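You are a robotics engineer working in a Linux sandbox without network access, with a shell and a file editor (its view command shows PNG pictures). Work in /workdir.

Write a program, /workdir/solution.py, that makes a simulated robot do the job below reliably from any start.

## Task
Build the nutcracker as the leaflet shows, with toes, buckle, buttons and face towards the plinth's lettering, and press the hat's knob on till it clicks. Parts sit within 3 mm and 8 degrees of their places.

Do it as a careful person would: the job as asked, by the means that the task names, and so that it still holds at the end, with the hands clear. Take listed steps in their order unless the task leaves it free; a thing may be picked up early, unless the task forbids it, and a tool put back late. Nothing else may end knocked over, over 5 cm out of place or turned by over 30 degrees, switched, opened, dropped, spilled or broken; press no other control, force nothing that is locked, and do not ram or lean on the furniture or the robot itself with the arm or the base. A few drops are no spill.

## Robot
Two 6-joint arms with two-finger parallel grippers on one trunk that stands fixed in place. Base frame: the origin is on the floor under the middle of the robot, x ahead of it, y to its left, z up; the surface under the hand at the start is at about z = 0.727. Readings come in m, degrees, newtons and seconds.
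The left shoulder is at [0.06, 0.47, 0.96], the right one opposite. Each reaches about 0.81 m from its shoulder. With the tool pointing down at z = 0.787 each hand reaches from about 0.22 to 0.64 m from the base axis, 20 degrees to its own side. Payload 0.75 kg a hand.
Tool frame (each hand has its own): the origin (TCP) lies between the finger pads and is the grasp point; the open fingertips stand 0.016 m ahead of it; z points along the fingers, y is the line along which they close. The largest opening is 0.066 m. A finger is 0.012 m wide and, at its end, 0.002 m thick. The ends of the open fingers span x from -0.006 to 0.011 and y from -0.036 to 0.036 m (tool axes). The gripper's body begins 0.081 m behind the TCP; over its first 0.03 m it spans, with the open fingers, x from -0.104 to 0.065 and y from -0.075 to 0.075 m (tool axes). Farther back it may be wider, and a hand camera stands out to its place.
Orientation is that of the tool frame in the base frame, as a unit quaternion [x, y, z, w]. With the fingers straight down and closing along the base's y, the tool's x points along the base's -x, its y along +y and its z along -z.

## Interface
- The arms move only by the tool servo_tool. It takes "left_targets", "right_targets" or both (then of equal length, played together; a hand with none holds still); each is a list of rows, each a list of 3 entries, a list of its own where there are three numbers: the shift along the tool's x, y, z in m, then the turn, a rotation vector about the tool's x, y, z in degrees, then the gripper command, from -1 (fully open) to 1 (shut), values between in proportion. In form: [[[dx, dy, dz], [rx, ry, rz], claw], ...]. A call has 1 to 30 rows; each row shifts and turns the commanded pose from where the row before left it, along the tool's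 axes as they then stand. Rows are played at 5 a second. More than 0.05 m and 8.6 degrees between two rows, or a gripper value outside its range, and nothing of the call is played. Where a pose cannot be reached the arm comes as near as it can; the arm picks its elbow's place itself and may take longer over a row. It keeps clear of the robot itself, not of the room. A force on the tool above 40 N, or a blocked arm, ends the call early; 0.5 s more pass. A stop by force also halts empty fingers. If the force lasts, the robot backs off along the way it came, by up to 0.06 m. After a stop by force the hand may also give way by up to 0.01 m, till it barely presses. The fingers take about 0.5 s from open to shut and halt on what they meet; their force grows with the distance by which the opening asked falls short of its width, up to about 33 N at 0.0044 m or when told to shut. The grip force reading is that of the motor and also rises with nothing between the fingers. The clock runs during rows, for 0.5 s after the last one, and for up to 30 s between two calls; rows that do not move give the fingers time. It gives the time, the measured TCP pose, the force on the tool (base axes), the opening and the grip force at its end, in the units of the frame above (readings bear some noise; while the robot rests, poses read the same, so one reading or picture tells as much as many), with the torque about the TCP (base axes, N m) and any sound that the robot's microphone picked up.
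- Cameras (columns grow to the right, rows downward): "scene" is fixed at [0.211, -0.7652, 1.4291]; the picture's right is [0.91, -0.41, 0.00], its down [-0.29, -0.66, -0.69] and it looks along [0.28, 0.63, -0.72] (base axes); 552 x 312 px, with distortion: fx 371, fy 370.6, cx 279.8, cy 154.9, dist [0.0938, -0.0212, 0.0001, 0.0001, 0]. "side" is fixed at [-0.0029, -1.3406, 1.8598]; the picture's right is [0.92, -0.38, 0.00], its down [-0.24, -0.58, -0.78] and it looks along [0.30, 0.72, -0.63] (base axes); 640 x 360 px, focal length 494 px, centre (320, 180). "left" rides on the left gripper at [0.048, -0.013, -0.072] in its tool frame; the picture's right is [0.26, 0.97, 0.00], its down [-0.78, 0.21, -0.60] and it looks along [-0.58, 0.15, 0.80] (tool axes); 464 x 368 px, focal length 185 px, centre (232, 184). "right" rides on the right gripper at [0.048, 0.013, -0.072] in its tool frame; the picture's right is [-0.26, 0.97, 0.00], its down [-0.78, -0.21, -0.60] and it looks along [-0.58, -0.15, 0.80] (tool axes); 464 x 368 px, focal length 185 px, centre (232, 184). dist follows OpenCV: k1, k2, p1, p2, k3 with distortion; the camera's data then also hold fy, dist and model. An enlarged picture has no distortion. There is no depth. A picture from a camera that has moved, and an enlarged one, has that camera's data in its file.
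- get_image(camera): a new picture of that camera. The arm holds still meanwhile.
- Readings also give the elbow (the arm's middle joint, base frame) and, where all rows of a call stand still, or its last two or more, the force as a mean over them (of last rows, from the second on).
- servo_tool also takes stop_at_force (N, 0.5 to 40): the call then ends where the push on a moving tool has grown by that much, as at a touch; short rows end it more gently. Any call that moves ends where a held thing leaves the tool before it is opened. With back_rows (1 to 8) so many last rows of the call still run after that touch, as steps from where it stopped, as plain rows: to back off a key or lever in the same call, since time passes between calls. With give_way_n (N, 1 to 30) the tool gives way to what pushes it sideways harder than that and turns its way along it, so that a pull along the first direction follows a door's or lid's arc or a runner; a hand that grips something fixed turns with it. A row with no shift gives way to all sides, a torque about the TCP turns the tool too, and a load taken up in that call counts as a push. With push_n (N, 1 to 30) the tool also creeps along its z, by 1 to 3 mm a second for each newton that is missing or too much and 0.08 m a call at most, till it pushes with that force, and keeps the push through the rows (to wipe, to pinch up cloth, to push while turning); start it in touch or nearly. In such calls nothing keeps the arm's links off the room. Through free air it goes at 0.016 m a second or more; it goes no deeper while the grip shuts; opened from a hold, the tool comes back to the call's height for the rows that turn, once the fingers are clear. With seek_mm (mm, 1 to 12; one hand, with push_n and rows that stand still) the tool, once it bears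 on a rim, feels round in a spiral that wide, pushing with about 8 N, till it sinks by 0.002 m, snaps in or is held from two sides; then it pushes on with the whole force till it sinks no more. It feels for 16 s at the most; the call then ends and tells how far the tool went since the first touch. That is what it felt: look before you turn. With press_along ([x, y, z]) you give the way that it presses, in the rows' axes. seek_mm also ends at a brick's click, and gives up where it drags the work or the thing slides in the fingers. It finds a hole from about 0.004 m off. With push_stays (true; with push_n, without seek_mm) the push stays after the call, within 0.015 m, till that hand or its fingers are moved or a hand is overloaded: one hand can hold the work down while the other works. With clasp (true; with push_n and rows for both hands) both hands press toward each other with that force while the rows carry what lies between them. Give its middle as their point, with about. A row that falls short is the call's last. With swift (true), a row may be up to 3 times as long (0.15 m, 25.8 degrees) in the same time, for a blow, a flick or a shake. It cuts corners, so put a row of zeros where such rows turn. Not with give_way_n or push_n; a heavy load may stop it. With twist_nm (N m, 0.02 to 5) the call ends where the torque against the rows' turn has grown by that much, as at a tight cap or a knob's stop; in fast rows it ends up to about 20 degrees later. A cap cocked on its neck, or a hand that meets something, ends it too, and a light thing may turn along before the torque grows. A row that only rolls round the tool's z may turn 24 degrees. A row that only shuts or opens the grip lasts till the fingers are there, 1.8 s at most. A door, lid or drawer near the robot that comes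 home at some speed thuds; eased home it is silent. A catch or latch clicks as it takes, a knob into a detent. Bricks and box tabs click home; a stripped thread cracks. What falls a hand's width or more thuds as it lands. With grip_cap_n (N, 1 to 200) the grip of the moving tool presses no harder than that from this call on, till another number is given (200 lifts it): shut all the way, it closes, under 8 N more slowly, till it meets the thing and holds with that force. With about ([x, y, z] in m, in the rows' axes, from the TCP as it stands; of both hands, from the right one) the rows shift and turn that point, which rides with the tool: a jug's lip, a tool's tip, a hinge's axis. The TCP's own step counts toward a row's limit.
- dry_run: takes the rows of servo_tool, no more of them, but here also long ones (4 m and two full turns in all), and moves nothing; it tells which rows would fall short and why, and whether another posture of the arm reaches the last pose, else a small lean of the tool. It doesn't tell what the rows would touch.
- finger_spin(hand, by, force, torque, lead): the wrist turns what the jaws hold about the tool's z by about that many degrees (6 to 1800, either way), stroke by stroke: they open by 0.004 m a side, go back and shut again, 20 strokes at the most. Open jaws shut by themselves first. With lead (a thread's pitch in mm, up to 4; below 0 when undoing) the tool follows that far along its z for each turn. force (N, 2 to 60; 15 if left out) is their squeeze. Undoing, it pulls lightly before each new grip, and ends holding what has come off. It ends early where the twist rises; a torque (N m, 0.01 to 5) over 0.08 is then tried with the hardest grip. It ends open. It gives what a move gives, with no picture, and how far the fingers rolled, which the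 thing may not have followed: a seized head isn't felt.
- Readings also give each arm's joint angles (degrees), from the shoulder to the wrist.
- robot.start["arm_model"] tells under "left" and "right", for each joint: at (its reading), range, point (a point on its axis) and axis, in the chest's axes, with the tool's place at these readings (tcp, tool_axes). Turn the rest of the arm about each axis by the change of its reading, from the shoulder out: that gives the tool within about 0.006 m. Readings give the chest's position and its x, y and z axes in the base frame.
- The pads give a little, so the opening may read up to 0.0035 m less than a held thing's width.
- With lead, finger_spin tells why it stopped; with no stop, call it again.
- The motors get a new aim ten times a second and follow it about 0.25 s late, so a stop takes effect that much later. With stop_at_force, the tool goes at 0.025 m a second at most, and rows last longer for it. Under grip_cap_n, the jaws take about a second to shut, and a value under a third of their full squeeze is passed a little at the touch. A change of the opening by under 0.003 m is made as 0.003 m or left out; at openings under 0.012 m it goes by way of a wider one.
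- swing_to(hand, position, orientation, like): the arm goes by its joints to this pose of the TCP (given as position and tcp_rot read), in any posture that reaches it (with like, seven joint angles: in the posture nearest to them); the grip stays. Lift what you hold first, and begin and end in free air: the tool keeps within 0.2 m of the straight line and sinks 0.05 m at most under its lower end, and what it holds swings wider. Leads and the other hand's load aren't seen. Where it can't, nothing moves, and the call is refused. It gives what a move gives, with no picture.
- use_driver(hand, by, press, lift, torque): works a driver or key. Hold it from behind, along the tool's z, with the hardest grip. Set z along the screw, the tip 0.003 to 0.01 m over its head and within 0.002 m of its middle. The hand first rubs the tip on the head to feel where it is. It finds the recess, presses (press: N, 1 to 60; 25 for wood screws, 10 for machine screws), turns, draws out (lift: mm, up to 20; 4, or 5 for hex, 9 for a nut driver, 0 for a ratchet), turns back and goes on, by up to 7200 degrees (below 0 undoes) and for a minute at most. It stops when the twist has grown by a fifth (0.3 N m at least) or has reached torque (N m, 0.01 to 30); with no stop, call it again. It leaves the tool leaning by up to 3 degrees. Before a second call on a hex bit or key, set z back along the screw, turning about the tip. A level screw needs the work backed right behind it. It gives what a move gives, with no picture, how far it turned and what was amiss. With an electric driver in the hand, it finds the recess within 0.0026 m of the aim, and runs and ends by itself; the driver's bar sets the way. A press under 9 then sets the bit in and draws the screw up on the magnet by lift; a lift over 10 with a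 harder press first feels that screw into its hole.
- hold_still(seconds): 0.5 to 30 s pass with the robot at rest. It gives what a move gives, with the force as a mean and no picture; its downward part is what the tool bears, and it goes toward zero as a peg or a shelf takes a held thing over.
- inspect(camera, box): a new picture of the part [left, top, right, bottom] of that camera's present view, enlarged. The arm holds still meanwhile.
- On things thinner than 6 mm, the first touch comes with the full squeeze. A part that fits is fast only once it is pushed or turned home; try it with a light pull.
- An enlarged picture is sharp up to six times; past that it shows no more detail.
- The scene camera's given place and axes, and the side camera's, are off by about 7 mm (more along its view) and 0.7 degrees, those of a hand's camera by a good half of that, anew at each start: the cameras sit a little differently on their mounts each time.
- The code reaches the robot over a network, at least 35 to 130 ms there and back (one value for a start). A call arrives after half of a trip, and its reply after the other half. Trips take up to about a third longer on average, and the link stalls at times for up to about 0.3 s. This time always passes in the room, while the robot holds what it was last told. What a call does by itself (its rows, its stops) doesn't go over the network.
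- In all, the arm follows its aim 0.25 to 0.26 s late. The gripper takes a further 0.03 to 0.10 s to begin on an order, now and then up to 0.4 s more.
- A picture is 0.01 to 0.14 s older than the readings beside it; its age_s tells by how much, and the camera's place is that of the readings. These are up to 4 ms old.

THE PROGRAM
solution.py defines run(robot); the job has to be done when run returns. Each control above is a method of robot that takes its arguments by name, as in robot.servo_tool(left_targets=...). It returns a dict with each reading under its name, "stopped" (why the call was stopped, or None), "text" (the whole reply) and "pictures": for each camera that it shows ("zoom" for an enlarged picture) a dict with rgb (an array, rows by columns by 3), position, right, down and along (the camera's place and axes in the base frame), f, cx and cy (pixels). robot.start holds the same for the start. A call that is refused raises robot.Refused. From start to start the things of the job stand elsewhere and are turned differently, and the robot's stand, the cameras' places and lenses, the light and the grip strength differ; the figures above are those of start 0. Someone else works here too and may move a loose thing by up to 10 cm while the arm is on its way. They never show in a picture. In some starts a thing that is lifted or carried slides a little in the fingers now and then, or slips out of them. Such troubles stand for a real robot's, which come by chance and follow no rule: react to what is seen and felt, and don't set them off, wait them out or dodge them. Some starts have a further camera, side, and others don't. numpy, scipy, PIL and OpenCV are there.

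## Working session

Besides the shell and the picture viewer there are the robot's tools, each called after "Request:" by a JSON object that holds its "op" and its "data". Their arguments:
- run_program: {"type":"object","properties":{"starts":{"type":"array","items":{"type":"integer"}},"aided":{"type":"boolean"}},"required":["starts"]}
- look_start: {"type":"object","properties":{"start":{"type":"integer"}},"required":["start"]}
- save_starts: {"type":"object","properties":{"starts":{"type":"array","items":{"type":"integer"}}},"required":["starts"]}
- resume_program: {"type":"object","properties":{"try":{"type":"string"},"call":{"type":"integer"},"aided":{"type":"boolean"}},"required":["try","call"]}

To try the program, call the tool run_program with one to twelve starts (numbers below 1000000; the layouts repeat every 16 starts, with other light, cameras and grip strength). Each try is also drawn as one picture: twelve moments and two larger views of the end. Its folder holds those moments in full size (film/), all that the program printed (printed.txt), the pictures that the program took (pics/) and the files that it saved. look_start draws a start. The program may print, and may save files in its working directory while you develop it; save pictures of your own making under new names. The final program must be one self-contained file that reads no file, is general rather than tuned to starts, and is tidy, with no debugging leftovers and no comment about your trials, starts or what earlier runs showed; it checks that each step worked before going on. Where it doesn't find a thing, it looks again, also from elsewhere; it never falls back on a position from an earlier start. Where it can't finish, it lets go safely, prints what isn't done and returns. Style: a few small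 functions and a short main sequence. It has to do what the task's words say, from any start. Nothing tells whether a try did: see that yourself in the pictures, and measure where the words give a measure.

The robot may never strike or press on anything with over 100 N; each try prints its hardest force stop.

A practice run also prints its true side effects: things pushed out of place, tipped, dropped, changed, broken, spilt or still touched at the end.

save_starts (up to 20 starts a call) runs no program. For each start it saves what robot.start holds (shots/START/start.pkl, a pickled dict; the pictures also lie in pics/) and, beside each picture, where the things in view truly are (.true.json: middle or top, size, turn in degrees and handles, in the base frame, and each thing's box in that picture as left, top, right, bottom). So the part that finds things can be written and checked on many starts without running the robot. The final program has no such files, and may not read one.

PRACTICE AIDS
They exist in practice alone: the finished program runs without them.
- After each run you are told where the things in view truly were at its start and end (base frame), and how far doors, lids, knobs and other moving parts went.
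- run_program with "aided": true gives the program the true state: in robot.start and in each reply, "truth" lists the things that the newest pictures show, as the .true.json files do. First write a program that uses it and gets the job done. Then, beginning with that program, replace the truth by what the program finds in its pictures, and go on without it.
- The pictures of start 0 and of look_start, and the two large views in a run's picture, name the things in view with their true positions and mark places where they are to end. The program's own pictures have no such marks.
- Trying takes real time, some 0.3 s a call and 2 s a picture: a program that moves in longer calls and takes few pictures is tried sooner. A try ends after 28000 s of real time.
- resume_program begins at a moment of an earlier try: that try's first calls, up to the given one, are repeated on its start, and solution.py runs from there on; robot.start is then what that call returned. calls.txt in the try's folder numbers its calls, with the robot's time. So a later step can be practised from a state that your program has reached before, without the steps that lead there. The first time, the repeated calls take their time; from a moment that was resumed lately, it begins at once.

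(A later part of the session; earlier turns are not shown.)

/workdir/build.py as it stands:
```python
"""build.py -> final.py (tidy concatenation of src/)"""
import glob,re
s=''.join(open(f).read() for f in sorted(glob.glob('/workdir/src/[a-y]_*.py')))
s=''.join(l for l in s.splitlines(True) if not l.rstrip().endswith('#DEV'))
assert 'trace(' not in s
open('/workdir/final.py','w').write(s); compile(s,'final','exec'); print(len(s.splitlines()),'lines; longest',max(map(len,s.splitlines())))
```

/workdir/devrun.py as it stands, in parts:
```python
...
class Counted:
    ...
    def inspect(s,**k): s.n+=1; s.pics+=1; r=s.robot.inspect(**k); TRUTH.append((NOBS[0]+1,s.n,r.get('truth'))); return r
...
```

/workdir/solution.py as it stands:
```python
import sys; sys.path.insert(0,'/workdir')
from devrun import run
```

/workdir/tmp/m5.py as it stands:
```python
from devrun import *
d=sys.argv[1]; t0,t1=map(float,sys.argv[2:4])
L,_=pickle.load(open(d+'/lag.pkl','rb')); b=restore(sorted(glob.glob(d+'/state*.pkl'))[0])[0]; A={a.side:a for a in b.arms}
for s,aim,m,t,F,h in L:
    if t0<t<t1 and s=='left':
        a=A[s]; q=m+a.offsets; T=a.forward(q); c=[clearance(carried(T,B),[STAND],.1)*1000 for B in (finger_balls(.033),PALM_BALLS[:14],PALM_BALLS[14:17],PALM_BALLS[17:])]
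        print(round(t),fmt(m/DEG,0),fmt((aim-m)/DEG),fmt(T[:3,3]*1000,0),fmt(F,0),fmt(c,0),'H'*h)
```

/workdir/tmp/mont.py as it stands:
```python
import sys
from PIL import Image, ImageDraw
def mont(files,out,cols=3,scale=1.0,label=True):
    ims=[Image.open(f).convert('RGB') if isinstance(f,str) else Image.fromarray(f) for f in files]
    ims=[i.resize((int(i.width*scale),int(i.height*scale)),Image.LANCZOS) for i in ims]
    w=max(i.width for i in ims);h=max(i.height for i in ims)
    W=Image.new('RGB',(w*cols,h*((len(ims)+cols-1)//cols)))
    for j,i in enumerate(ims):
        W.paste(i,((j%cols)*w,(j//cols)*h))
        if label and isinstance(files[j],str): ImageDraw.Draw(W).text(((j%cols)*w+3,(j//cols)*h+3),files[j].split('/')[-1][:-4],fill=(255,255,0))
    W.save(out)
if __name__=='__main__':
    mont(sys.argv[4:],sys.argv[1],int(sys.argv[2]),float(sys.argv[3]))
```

```bash
cd /workdir && ./py tmp/m5.py runs/044_start232 1083 1104; ./py tmp/m5.py runs/040_start232 1060 1085 | head -14; sed -n 553,562p runs/044_start232/calls.txt | cut -c1-200
```

```text
1084 [10 30 129 9 67 -162] [-0.1 -0.2 0.3 0.2 0.2 -0.2] [214 408 779] [-1 0 1] [30 62 100 48] 
1084 [10 30 129 9 67 -162] [-0.0 -0.2 0.2 0.2 0.2 -0.3] [214 408 779] [0 -1 2] [30 62 100 48] 
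1086 [10 31 131 9 65 -162] [0.3 0.0 0.1 0.2 0.1 -0.0] [207 407 773] [2 -0 2] [26 55 100 41] 
1087 [11 32 131 10 64 -163] [0.3 -0.3 0.4 0.2 -0.1 -0.1] [202 407 767] [2 1 1] [24 50 99 36] 
1088 [11 33 133 10 62 -163] [0.4 -0.1 0.2 0.2 0.2 -0.1] [194 406 762] [2 -0 2] [18 42 91 27] 
1089 [11 33 134 11 60 -163] [0.3 0.0 0.1 0.1 0.4 -0.1] [187 405 758] [2 0 1] [14 35 85 20] 
1090 [12 34 134 11 59 -163] [0.4 0.2 0.8 0.4 -0.6 -0.1] [183 405 755] [3 -0 1] [12 32 83 17] 
1091 [12 34 134 11 59 -163] [0.9 1.3 2.2 1.1 -2.8 -0.5] [183 405 755] [2 0 2] [12 32 83 17] 
1092 [12 34 134 11 59 -163] [1.2 1.8 2.8 1.6 -3.5 -0.7] [183 405 755] [2 -0 2] [12 32 83 17] 
1093 [12 34 135 11 59 -164] [1.3 2.1 2.7 1.9 -3.6 -0.9] [181 404 754] [2 0 2] [11 30 82 16] 
1094 [12 34 135 11 59 -164] [1.5 2.1 2.7 2.0 -3.6 -1.1] [181 404 754] [1 1 1] [11 30 82 16] 
1095 [12 34 135 11 59 -164] [1.5 2.1 2.7 2.0 -3.6 -1.3] [181 404 754] [2 1 2] [11 30 82 16] 
1096 [12 34 135 11 59 -164] [1.5 2.1 2.7 2.0 -3.6 -1.5] [181 404 754] [2 1 2] [11 30 82 16] 
1097 [12 34 135 11 59 -164] [1.4 2.1 2.7 2.1 -3.6 -1.3] [181 404 754] [3 -0 1] [12 31 82 16] 
1098 [12 34 135 11 59 -164] [1.4 2.1 2.7 2.1 -3.6 -0.4] [181 404 754] [1 0 2] [12 31 82 16] 
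1098 [12 34 135 11 59 -164] [1.4 2.1 2.7 2.1 -3.6 -0.4] [181 404 754] [2 -0 1] [12 31 82 16] 
1100 [12 34 135 11 59 -164] [1.4 2.0 2.7 2.1 -3.5 -0.3] [181 405 753] [2 -1 1] [11 30 82 15] H
1102 [11 31 131 10 64 -164] [1.0 0.4 2.4 1.3 -3.5 0.1] [206 404 770] [-1 -1 -4] [27 55 100 39] 
1103 [11 31 130 9 66 -163] [0.9 1.1 2.3 1.3 -3.2 0.3] [206 406 775] [-3 0 -1] [25 57 100 41] 
1066 [18 26 119 5 77 2] [-0.1 -0.3 -0.5 0.1 0.0 -0.1] [265 378 818] [-1 -0 1] [65 100 86 100] 
1072 [13 27 119 4 75 -138] [-0.1 -0.0 -0.8 0.0 0.2 -0.5] [274 399 809] [-2 1 2] [78 100 100 83] 
1073 [13 27 119 4 75 -138] [-0.1 -0.1 -0.8 0.1 0.2 -0.4] [274 399 809] [-2 0 1] [78 100 100 83] 
553 1086.7 s servo_tool
554 1087.8 s servo_tool
555 1089.0 s servo_tool
556 1090.0 s servo_tool
557 1090.8 s servo_tool
558 1090.8 s inspect
559 1091.7 s servo_tool
560 1092.7 s servo_tool
561 1093.7 s servo_tool
562 1094.6 s servo_tool
```

```bash
cd /workdir && ./py tmp/m5.py runs/040_start232 1085 1112 | head -22; cat runs/041_start232/printed.txt | cut -c1-400 | head -20
```

```text
1088 [9 23 130 9 67 -162] [0.1 -1.4 0.2 0.2 0.1 -0.1] [236 407 801] [4 -0 -3] [42 73 100 57] 
1090 [10 30 130 9 67 -162] [0.2 -0.0 0.0 -0.1 0.5 -0.1] [213 410 780] [0 -1 1] [28 60 100 46] 
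1090 [10 30 130 9 67 -162] [0.2 -0.0 0.0 -0.1 0.5 -0.1] [213 410 780] [1 0 2] [28 60 100 46] 
1092 [10 31 131 9 65 -162] [-0.0 0.0 -0.1 0.2 0.3 -0.3] [206 408 772] [2 -1 2] [26 55 100 40] 
1093 [10 32 131 10 64 -163] [0.4 -0.2 0.1 0.1 0.1 -0.3] [201 408 767] [2 1 2] [23 50 98 36] 
1094 [11 33 133 10 62 -163] [0.4 -0.0 0.2 0.1 0.1 0.1] [194 407 763] [2 -0 2] [19 43 91 28] 
1095 [11 33 134 10 60 -164] [0.5 -0.0 0.1 0.0 0.2 0.4] [186 407 758] [2 -0 1] [14 35 85 21] 
1096 [11 34 134 11 60 -164] [0.6 0.5 0.6 0.2 -0.7 -0.2] [183 407 756] [2 0 1] [12 32 83 18] 
1096 [11 34 134 11 60 -164] [1.1 1.8 1.8 0.8 -2.9 -0.6] [183 407 756] [2 -0 2] [12 32 83 18] 
1097 [11 34 134 11 60 -164] [1.5 2.3 2.5 1.3 -3.5 -0.9] [183 407 756] [2 -0 2] [12 32 83 18] 
1098 [11 34 134 11 60 -164] [1.8 2.9 3.1 1.8 -4.1 -1.2] [183 407 756] [2 0 0] [12 32 83 18] 
1099 [11 34 134 11 60 -164] [2.2 3.5 3.7 2.2 -4.7 -1.5] [183 407 756] [3 0 2] [12 32 83 18] 
1100 [11 34 134 11 60 -164] [2.5 4.1 4.3 2.7 -5.3 -1.8] [183 407 756] [2 0 1] [12 32 83 18] 
1100 [11 34 134 11 60 -164] [2.9 4.7 4.9 3.1 -5.9 -2.1] [183 407 756] [2 -0 1] [12 32 83 18] 
1101 [11 34 134 11 60 -164] [3.2 5.3 5.5 3.6 -6.5 -2.4] [183 407 756] [2 -0 1] [12 32 83 18] 
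1102 [11 34 134 11 60 -164] [3.6 5.9 6.1 4.0 -7.1 -2.7] [183 407 756] [2 0 1] [12 32 83 18] 
1103 [11 34 134 11 60 -164] [3.9 6.5 6.7 4.5 -7.7 -2.9] [183 407 756] [2 -0 1] [12 32 83 18] 
1104 [11 34 134 11 59 -164] [3.8 6.4 6.7 4.5 -7.7 -2.9] [182 407 755] [2 0 4] [12 31 83 17] H
1106 [12 31 134 10 62 -163] [3.5 4.9 6.2 4.0 -7.2 -2.3] [185 407 769] [-1 0 -4] [8 35 83 21] H
1107 [11 31 134 10 63 -163] [3.4 5.9 6.7 4.1 -7.2 -2.6] [185 405 769] [-0 -0 1] [8 35 82 21] H
1108 [11 30 135 10 63 -163] [3.4 4.7 7.1 3.8 -7.2 -2.3] [187 406 774] [3 -2 -3] [8 36 84 24] H
1109 [11 30 133 10 64 -163] [3.2 5.6 6.2 3.6 -6.8 -2.2] [195 404 775] [-3 1 1] [14 44 92 29] H
[0.1829, 0.4131, 0.7477] None ["left joints allow a turn about the tool's z of: [10.0, 0.0]"]
[0.1829, 0.4131, 0.7477] None ["left joints allow a turn about the tool's z of: [10.0, 0.0]"]
[0.1829, 0.4131, 0.7477] None ["left hand out of reach, approached as far as the arm can: row 1 (row 1: the arm would meet the robot's body; short by 0.01 m and 0.0 degrees)", "left joints allow a turn about the tool's z of: [10.0, 0.0]"]
[0.1817, 0.4132, 0.7528] None ["left joints allow a turn about the tool's z of: [10.0, -10.0]"]
['stopped', 'text', 'time', 'left_position', 'left_tcp_rot', 'left_wrist_force', 'left_torque', 'left_grip_width', 'left_grasp_force', 'left_joint angles', 'left_elbow', 'right_position', 'right_tcp_rot', 'right_wrist_force', 'right_torque', 'right_grip_width', 'right_grasp_force', 'right_joint angles', 'right_elbow', "left joints allow a turn about the tool's z of", 'chest position', 'chest axes'
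```

```bash
cd /workdir && cat > tmp/e1.py <<'E'
import sys; sys.path.insert(0,'tmp'); from ed import ed
ed('b',"leg=[(28, 11.6, 11.6), (15, 11.6, 11.6), (9, 11.6, 11.6)],\n              skirt=[(18, 29, 21.5), (32.5, 11.5, 11.5)], chest=[(34, 25.8, 20), (63, 5, 5)], arm=[(71, 11, 11)],\n              head=[(28, 21, 21), (49, 5, 5)], hat=",
"leg=[(28, 11.6, 11.6), (15, 11.6, 11.6)], skirt=[(18, 29, 21.5), (32.5, 11.5, 11.5)],\n              chest=[(34, 25.8, 20), (63, 5, 5)], arm=[(71, 11, 11)], head=[(28, 21, 21), (49, 5, 5)],\n              hat=")
E
./py tmp/e1.py; ./py build.py && cp final.py solution.py && cp final.py tmp/solution_v3.py && rm -rf tmp/src_v3 && cp -r src tmp/src_v3; wc -l solution.py; grep -n "DEV\|trace\|open(\|pickle\|truth" solution.py; diff tmp/solution_v2.py solution.py | grep -c '^[<>]'; head -40 solution.py; ./py tmp/dry.py 0 | tail -1
```

```text
1684 lines; longest 134
1684 solution.py
51
"""Builds the nutcracker kit on its plinth, in the leaflet's order, and presses the hat's knob on till it clicks.

Things are found and measured by fitting the edges of their models to pictures from the two hand cameras.
The arms are first calibrated on the plinth. Then, for each step, one arm takes the part (setting it down and gripping
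it anew if no single grasp serves), the other arm's camera watches it onto its seat, and both check how it sits.
"""
import collections
import contextlib
import copy
import functools
import itertools

import cv2
import numpy as np
from scipy import ndimage
from scipy.optimize import least_squares
from scipy.sparse.csgraph import dijkstra
from scipy.spatial import ConvexHull
from scipy.spatial.transform import Rotation

MM, DEG = 0.001, np.pi / 180
X, Y, Z = np.eye(3)
norm, inv = np.linalg.norm, np.linalg.inv


# ---------------------------------------------------------------- poses

def pose(turn=(0, 0, 0), at=(0, 0, 0)):
    """A 4x4 pose from a rotation (vector or matrix) and a position."""
    T, turn = np.eye(4), np.asarray(turn, float)
    T[:3, :3] = turn if turn.ndim == 2 else cv2.Rodrigues(turn)[0]
    T[:3, 3] = at
    return T


def spin(axis, angles):
    """The poses that turn about an axis by each of the angles."""
    K, angles = np.pad(np.cross(np.eye(3), axis), (0, 1)), np.asarray(angles, float)[..., None, None]
    return np.eye(4) + np.sin(angles) * K + (1 - np.cos(angles)) * (K @ K)

0 L0: knob:R100s(13.4)> | t1534 n724 low0 cpu63
```

Request:
{"op": "run_program", "data": {"starts": [400,401,402,403,404,405,406,407], "aided": false}}

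```text
start 400: the program ran to its end; ended at 1948 s after 1069 calls; force stops 0; side effects: none; picture: runs/045_start400/film.png
truly, at the start (base frame, m): green plinth middle [0.448, -0.062, 0.813], turned -98.0 degrees; black boot middle [0.615, 0.224, 0.772], turned 9.0 degrees; white leg middle [0.469, 0.086, 0.771], turned -98.0 degrees; black boot middle [0.516, 0.076, 0.772], turned -3.0 degrees; white leg middle [0.333, 0.151, 0.771], turned -113.0 degrees; belted coat skirt middle [0.622, 0.148, 0.768], turned -21.0 degrees; red chest middle [0.542, -0.226, 0.784], turned -164.0 degrees; red arm middle [0.252, -0.418, 0.778], turned -154.0 degrees; red arm middle [0.582, -0.322, 0.778], turned 20.0 degrees; painted head middle [0.396, -0.197, 0.777], turned 39.0 degrees; tall black hat middle [0.308, -0.144, 0.775], turned 136.0 degrees; blue drum middle [0.554, 0.251, 0.769], turned -44.0 degrees; gold hat knob middle [0.355, -0.054, 0.759], turned -75.0 degrees; grey project board middle [0.448, -0.062, 0.745], turned -98.0 degrees
truly, at the end (base frame, m): green plinth middle [0.448, -0.062, 0.813], turned -98.0 degrees; black boot middle [0.449, -0.077, 0.802], turned -97.0 degrees; white leg middle [0.46, -0.05, 0.843], turned -112.0 degrees; black boot middle [0.453, -0.049, 0.802], turned -97.0 degrees; white leg middle [0.456, -0.078, 0.843], turned -110.0 degrees; belted coat skirt middle [0.458, -0.064, 0.88], turned -97.0 degrees; red chest middle [0.459, -0.064, 0.92], turned -96.0 degrees; red arm middle [0.454, -0.102, 0.918], turned 88.0 degrees; red arm middle [0.463, -0.025, 0.918], turned 14.0 degrees; painted head middle [0.456, -0.063, 0.967], turned -97.0 degrees; tall black hat middle [0.459, -0.063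, 1.008], turned 51.0 degrees; blue drum middle [0.416, -0.113, 0.791], turned -21.0 degrees; gold hat knob middle [0.459, -0.063, 1.036], turned -73.0 degrees
The nutcracker is built and its knob has clicked.

start 401: the program ran to its end; ended at 2094 s after 1149 calls; force stops 0; side effects: none; picture: runs/045_start401/film.png
truly, at the start (base frame, m): green plinth middle [0.377, 0.173, 0.799], turned -173.0 degrees; black boot middle [0.285, 0.336, 0.758], turned -72.0 degrees; white leg middle [0.404, 0.291, 0.757], turned -84.0 degrees; black boot middle [0.556, 0.219, 0.758], turned -38.0 degrees; white leg middle [0.261, 0.254, 0.757], turned -129.0 degrees; belted coat skirt middle [0.516, 0.292, 0.754], turned -60.0 degrees; red chest middle [0.562, -0.027, 0.77], turned 83.0 degrees; red arm middle [0.502, -0.191, 0.764], turned -121.0 degrees; red arm middle [0.427, -0.246, 0.764], turned -158.0 degrees; painted head middle [0.419, -0.066, 0.763], turned 93.0 degrees; tall black hat middle [0.312, 0.028, 0.762], turned -48.0 degrees; blue drum middle [0.442, 0.501, 0.743], turned 103.0 degrees; gold hat knob middle [0.542, 0.118, 0.745], turned 167.0 degrees; grey project board middle [0.418, 0.142, 0.731], turned -84.0 degrees; nutcracker leaflet middle [0.74, -0.046, 0.858], turned -88.0 degrees
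truly, at the end (base frame, m): green plinth middle [0.377, 0.172, 0.799], turned -173.0 degrees; black boot middle [0.363, 0.168, 0.788], turned -171.0 degrees; white leg middle [0.393, 0.163, 0.829], turned -149.0 degrees; black boot middle [0.392, 0.171, 0.788], turned -173.0 degrees; white leg middle [0.365, 0.16, 0.829], turned 78.0 degrees; belted coat skirt middle [0.379, 0.162, 0.866], turned -174.0 degrees; red chest middle [0.379, 0.162, 0.906], turned -174.0 degrees; red arm middle [0.417, 0.165, 0.905], turned -16.0 degrees; red arm middle [0.34, 0.158, 0.905], turned -161.0 degrees; painted head middle [0.379, 0.164, 0.954], turned -174.0 degrees; tall black hat middle [0.379, 0.161, 0.994], turned -43.0 degrees; blue drum middle [0.32, 0.19, 0.777], turned -79.0 degrees; gold hat knob middle [0.379, 0.161, 1.022], turned 117.0 degrees
The nutcracker is built and its knob has clicked.

start 402: the program ran to its end; ended at 2150 s after 1223 calls; force stops 0; side effects: none; picture: runs/045_start402/film.png
truly, at the start (base frame, m): green plinth middle [0.492, 0.085, 0.81], turned -1.0 degrees; black boot middle [0.425, 0.37, 0.769], turned -121.0 degrees; white leg middle [0.485, 0.276, 0.768], turned -97.0 degrees; black boot middle [0.284, 0.11, 0.747], turned -100.0 degrees; white leg middle [0.358, 0.208, 0.768], turned -107.0 degrees; belted coat skirt middle [0.634, 0.454, 0.761], turned 21.0 degrees; red chest middle [0.572, -0.097, 0.781], turned 108.0 degrees; red arm middle [0.29, -0.224, 0.775], turned 25.0 degrees; red arm middle [0.522, -0.254, 0.775], turned 115.0 degrees; painted head middle [0.471, -0.084, 0.774], turned 15.0 degrees; tall black hat middle [0.302, -0.017, 0.772], turned 160.0 degrees; blue drum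 middle [0.563, 0.47, 0.754], turned 161.0 degrees; gold hat knob middle [0.359, -0.068, 0.756], turned 174.0 degrees; grey project board middle [0.467, 0.127, 0.742], turned -97.0 degrees
truly, at the end (base frame, m): green plinth middle [0.492, 0.084, 0.81], turned -2.0 degrees; black boot middle [0.507, 0.086, 0.799], turned -1.0 degrees; white leg middle [0.507, 0.094, 0.84], turned -19.0 degrees; black boot middle [0.478, 0.087, 0.799], turned -5.0 degrees; white leg middle [0.479, 0.095, 0.84], turned -19.0 degrees; belted coat skirt middle [0.493, 0.094, 0.877], turned -1.0 degrees; red chest middle [0.492, 0.094, 0.917], turned -1.0 degrees; red arm middle [0.531, 0.094, 0.916], turned -15.0 degrees; red arm middle [0.454, 0.095, 0.916], turned 83.0 degrees; painted head middle [0.492, 0.091, 0.965], turned 0.0 degrees; tall black hat middle [0.492, 0.094, 1.005], turned -132.0 degrees; blue drum middle [0.546, 0.058, 0.788], turned 29.0 degrees; gold hat knob middle [0.492, 0.094, 1.033], turned -115.0 degrees
The nutcracker is built and its knob has clicked.

start 403: the program ran to its end; ended at 2305 s after 1309 calls; force stops 0; side effects: none; picture: runs/045_start403/film.png
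truly, at the start (base frame, m): green plinth middle [0.373, 0.07, 0.805], turned -162.0 degrees; black boot middle [0.561, 0.304, 0.741], turned 126.0 degrees; white leg middle [0.338, 0.19, 0.762], turned -145.0 degrees; black boot middle [0.326, 0.251, 0.763], turned 15.0 degrees; white leg middle [0.502, 0.361, 0.762], turned 86.0 degrees; belted coat skirt middle [0.446, 0.254, 0.76], turned 163.0 degrees; red chest middle [0.528, -0.047, 0.776], turned 110.0 degrees; red arm middle [0.279, -0.295, 0.769], turned -7.0 degrees; red arm middle [0.402, -0.313, 0.769], turned -171.0 degrees; painted head middle [0.43, -0.146, 0.768], turned -143.0 degrees; tall black hat middle [0.363, -0.072, 0.767], turned 146.0 degrees; blue drum middle [0.269, 0.322, 0.76], turned -108.0 degrees; gold hat knob middle [0.255, -0.031, 0.75], turned 87.0 degrees; grey project board middle [0.385, 0.052, 0.736], turned -86.0 degrees; red napkin middle [0.681, 0.453, 0.744], its own corners [[0.713, 0.488, 0.731], [0.778, 0.418, 0.735], [0.668, 0.311, 0.731], [0.59, 0.569, 0.732]], 38% lying open; nutcracker leaflet middle [0.692, -0.044, 0.863], turned -84.0 degrees
truly, at the end (base frame, m): green plinth middle [0.374, 0.069, 0.805], turned -162.0 degrees; black boot middle [0.361, 0.062, 0.793], turned -162.0 degrees; white leg middle [0.39, 0.064, 0.834], turned -4.0 degrees; black boot middle [0.388, 0.071, 0.793], turned -162.0 degrees; white leg middle [0.363, 0.055, 0.834], turned 33.0 degrees; belted coat skirt middle [0.377, 0.059, 0.871], turned -163.0 degrees; red chest middle [0.377, 0.059, 0.911], turned -164.0 degrees; red arm middle [0.339, 0.049, 0.91], turned 90.0 degrees; red arm middle [0.414, 0.07, 0.91], turned -73.0 degrees; painted head middle [0.376,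 0.062, 0.959], turned -164.0 degrees; tall black hat middle [0.377, 0.059, 0.999], turned 103.0 degrees; blue drum middle [0.314, 0.075, 0.782], turned -80.0 degrees; gold hat knob middle [0.377, 0.059, 1.028], turned -100.0 degrees
Trouble: the head is not in the fingers.
The nutcracker is built and its knob has clicked.

start 404: the program ran to its end; ended at 1921 s after 1137 calls; force stops 0; side effects: none; picture: runs/045_start404/film.png
truly, at the start (base frame, m): green plinth middle [0.393, 0.0, 0.798], turned 3.0 degrees; black boot middle [0.277, 0.145, 0.756], turned 130.0 degrees; white leg middle [0.377, 0.155, 0.755], turned 170.0 degrees; black boot middle [0.232, 0.254, 0.756], turned -166.0 degrees; white leg middle [0.561, -0.053, 0.755], turned 159.0 degrees; belted coat skirt middle [0.427, 0.218, 0.753], turned -82.0 degrees; red chest middle [0.573, -0.175, 0.769], turned -87.0 degrees; red arm middle [0.44, -0.362, 0.762], turned 8.0 degrees; red arm middle [0.614, -0.329, 0.762], turned -135.0 degrees; painted head middle [0.456, -0.181, 0.761], turned 88.0 degrees; tall black hat middle [0.529, 0.035, 0.76], turned 30.0 degrees; blue drum middle [0.306, 0.292, 0.753], turned -133.0 degrees; gold hat knob middle [0.399, -0.21, 0.747], turned -82.0 degrees; grey project board middle [0.413, 0.014, 0.729], turned -82.0 degrees
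truly, at the end (base frame, m): green plinth middle [0.392, 0.002, 0.798], turned 3.0 degrees; black boot middle [0.378, 0.004, 0.786], turned 3.0 degrees; white leg middle [0.378, 0.011, 0.827], turned -114.0 degrees; black boot middle [0.407, 0.005, 0.786], turned 3.0 degrees; white leg middle [0.406, 0.012, 0.827], turned 135.0 degrees; belted coat skirt middle [0.392, 0.012, 0.865], turned 3.0 degrees; red chest middle [0.392, 0.012, 0.905], turned 4.0 degrees; red arm middle [0.353, 0.009, 0.903], turned 151.0 degrees; red arm middle [0.431, 0.015, 0.903], turned -133.0 degrees; painted head middle [0.393, 0.009, 0.952], turned 4.0 degrees; tall black hat middle [0.393, 0.012, 0.993], turned 54.0 degrees; blue drum middle [0.449, -0.02, 0.775], turned 19.0 degrees; gold hat knob middle [0.393, 0.012, 1.021], turned 6.0 degrees
The nutcracker is built and its knob has clicked.

start 405: the program ran to its end; ended at 2269 s after 1245 calls; force stops 0; side effects: none; picture: runs/045_start405/film.png
truly, at the start (base frame, m): green plinth middle [0.471, -0.029, 0.796], turned -122.0 degrees; black boot middle [0.589, 0.09, 0.755], turned -115.0 degrees; white leg middle [0.513, 0.115, 0.754], turned -36.0 degrees; black boot middle [0.408, 0.124, 0.755], turned -178.0 degrees; white leg middle [0.481, 0.321, 0.733], turned -126.0 degrees; belted coat skirt middle [0.692, 0.092, 0.751], turned 11.0 degrees; red chest middle [0.437, -0.191, 0.767], turned -122.0 degrees; red arm middle [0.26, -0.345, 0.761], turned -152.0 degrees; red arm middle [0.391, -0.39, 0.761], turned 71.0 degrees; painted head middle [0.573, -0.252, 0.74], turned 62.0 degrees; tall black hat middle [0.284, -0.103, 0.758], turned -167.0 degrees; blue drum middle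 [0.662, 0.28, 0.738], turned -36.0 degrees; gold hat knob middle [0.361, -0.025, 0.742], turned 43.0 degrees; grey project board middle [0.471, -0.029, 0.728], turned -122.0 degrees
truly, at the end (base frame, m): green plinth middle [0.473, -0.029, 0.796], turned -122.0 degrees; black boot middle [0.481, -0.021, 0.785], turned -103.0 degrees; white leg middle [0.489, -0.022, 0.826], turned -118.0 degrees; black boot middle [0.468, -0.042, 0.785], turned -123.0 degrees; white leg middle [0.474, -0.047, 0.826], turned 21.0 degrees; belted coat skirt middle [0.481, -0.034, 0.863], turned -122.0 degrees; red chest middle [0.481, -0.034, 0.903], turned -122.0 degrees; red arm middle [0.461, -0.067, 0.901], turned 90.0 degrees; red arm middle [0.502, -0.001, 0.901], turned -151.0 degrees; painted head middle [0.478, -0.033, 0.95], turned -122.0 degrees; tall black hat middle [0.481, -0.035, 0.991], turned 106.0 degrees; blue drum middle [0.423, -0.063, 0.774], turned -20.0 degrees; gold hat knob middle [0.481, -0.035, 1.019], turned -82.0 degrees
The nutcracker is built and its knob has clicked.

start 406: the program ran to its end; ended at 2162 s after 1215 calls; force stops 0; side effects: none; picture: runs/045_start406/film.png
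truly, at the start (base frame, m): green plinth middle [0.433, -0.021, 0.806], turned -93.0 degrees; black boot middle [0.345, -0.159, 0.765], turned 76.0 degrees; white leg middle [0.441, 0.129, 0.764], turned -93.0 degrees; black boot middle [0.626, 0.167, 0.743], turned 80.0 degrees; white leg middle [0.332, 0.213, 0.764], turned -145.0 degrees; belted coat skirt middle [0.526, 0.161, 0.761], turned -103.0 degrees; red chest middle [0.533, -0.195, 0.777], turned -102.0 degrees; red arm middle [0.299, -0.353, 0.771], turned 119.0 degrees; red arm middle [0.344, -0.402, 0.771], turned 24.0 degrees; painted head middle [0.291, 0.021, 0.77], turned -18.0 degrees; tall black hat middle [0.309, -0.089, 0.768], turned 121.0 degrees; blue drum middle [0.566, 0.293, 0.762], turned 98.0 degrees; gold hat knob middle [0.48, -0.198, 0.752], turned -51.0 degrees; grey project board middle [0.433, -0.021, 0.738], turned -93.0 degrees; nutcracker leaflet middle [0.729, -0.186, 0.864], turned -99.0 degrees
truly, at the end (base frame, m): green plinth middle [0.435, -0.021, 0.806], turned -93.0 degrees; black boot middle [0.438, -0.007, 0.795], turned -93.0 degrees; white leg middle [0.446, -0.007, 0.836], turned -54.0 degrees; black boot middle [0.437, -0.035, 0.795], turned -93.0 degrees; white leg middle [0.445, -0.035, 0.836], turned 85.0 degrees; belted coat skirt middle [0.445, -0.021, 0.873], turned -92.0 degrees; red chest middle [0.445, -0.021, 0.913], turned -91.0 degrees; red arm middle [0.446, 0.018, 0.911], turned -134.0 degrees; red arm middle [0.445, -0.059, 0.911], turned 176.0 degrees; painted head middle [0.442, -0.02, 0.96], turned -91.0 degrees; tall black hat middle [0.445, -0.02, 1.001], turned 50.0 degrees; blue drum middle [0.408, -0.075, 0.784], turned 55.0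 degrees; gold hat knob middle [0.445, -0.02, 1.029], turned 177.0 degrees
Trouble: the chest is not in the fingers.
The nutcracker is built and its knob has clicked.

start 407: the program ran to its end; ended at 2361 s after 1332 calls; force stops 0; side effects: none; picture: runs/045_start407/film.png
truly, at the start (base frame, m): green plinth middle [0.417, 0.037, 0.795], turned 14.0 degrees; black boot middle [0.391, 0.28, 0.753], turned -77.0 degrees; white leg middle [0.475, 0.172, 0.752], turned -103.0 degrees; black boot middle [0.642, 0.253, 0.753], turned -119.0 degrees; white leg middle [0.563, 0.157, 0.752], turned -30.0 degrees; belted coat skirt middle [0.553, 0.219, 0.75], turned -173.0 degrees; red chest middle [0.508, -0.15, 0.766], turned -37.0 degrees; red arm middle [0.319, -0.349, 0.759], turned 117.0 degrees; red arm middle [0.516, -0.35, 0.759], turned 32.0 degrees; painted head middle [0.379, 0.182, 0.758], turned 177.0 degrees; tall black hat middle [0.268, -0.157, 0.757], turned 25.0 degrees; blue drum middle [0.577, 0.357, 0.738], turned -31.0 degrees; gold hat knob middle [0.311, -0.08, 0.74], turned 135.0 degrees; grey project board middle [0.44, 0.026, 0.726], turned -103.0 degrees
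truly, at the end (base frame, m): green plinth middle [0.419, 0.035, 0.795], turned 14.0 degrees; black boot middle [0.405, 0.034, 0.783], turned 12.0 degrees; white leg middle [0.403, 0.041, 0.824], turned -39.0 degrees; black boot middle [0.432, 0.041, 0.783], turned 14.0 degrees; white leg middle [0.43, 0.048, 0.824], turned 14.0 degrees; belted coat skirt middle [0.417, 0.045, 0.862], turned 15.0 degrees; red chest middle [0.417, 0.045, 0.902], turned 16.0 degrees; red arm middle [0.38, 0.034, 0.9], turned -16.0 degrees; red arm middle [0.454, 0.055, 0.9], turned 131.0 degrees; painted head middle [0.418, 0.041, 0.949], turned 16.0 degrees; tall black hat middle [0.417, 0.045, 0.99], turned -47.0 degrees; blue drum middle [0.479, 0.024, 0.772], turned -80.0 degrees; gold hat knob middle [0.417, 0.045, 1.018], turned -152.0 degrees
Trouble: the leg is not where it was seen.
The nutcracker is built and its knob has clicked.
```

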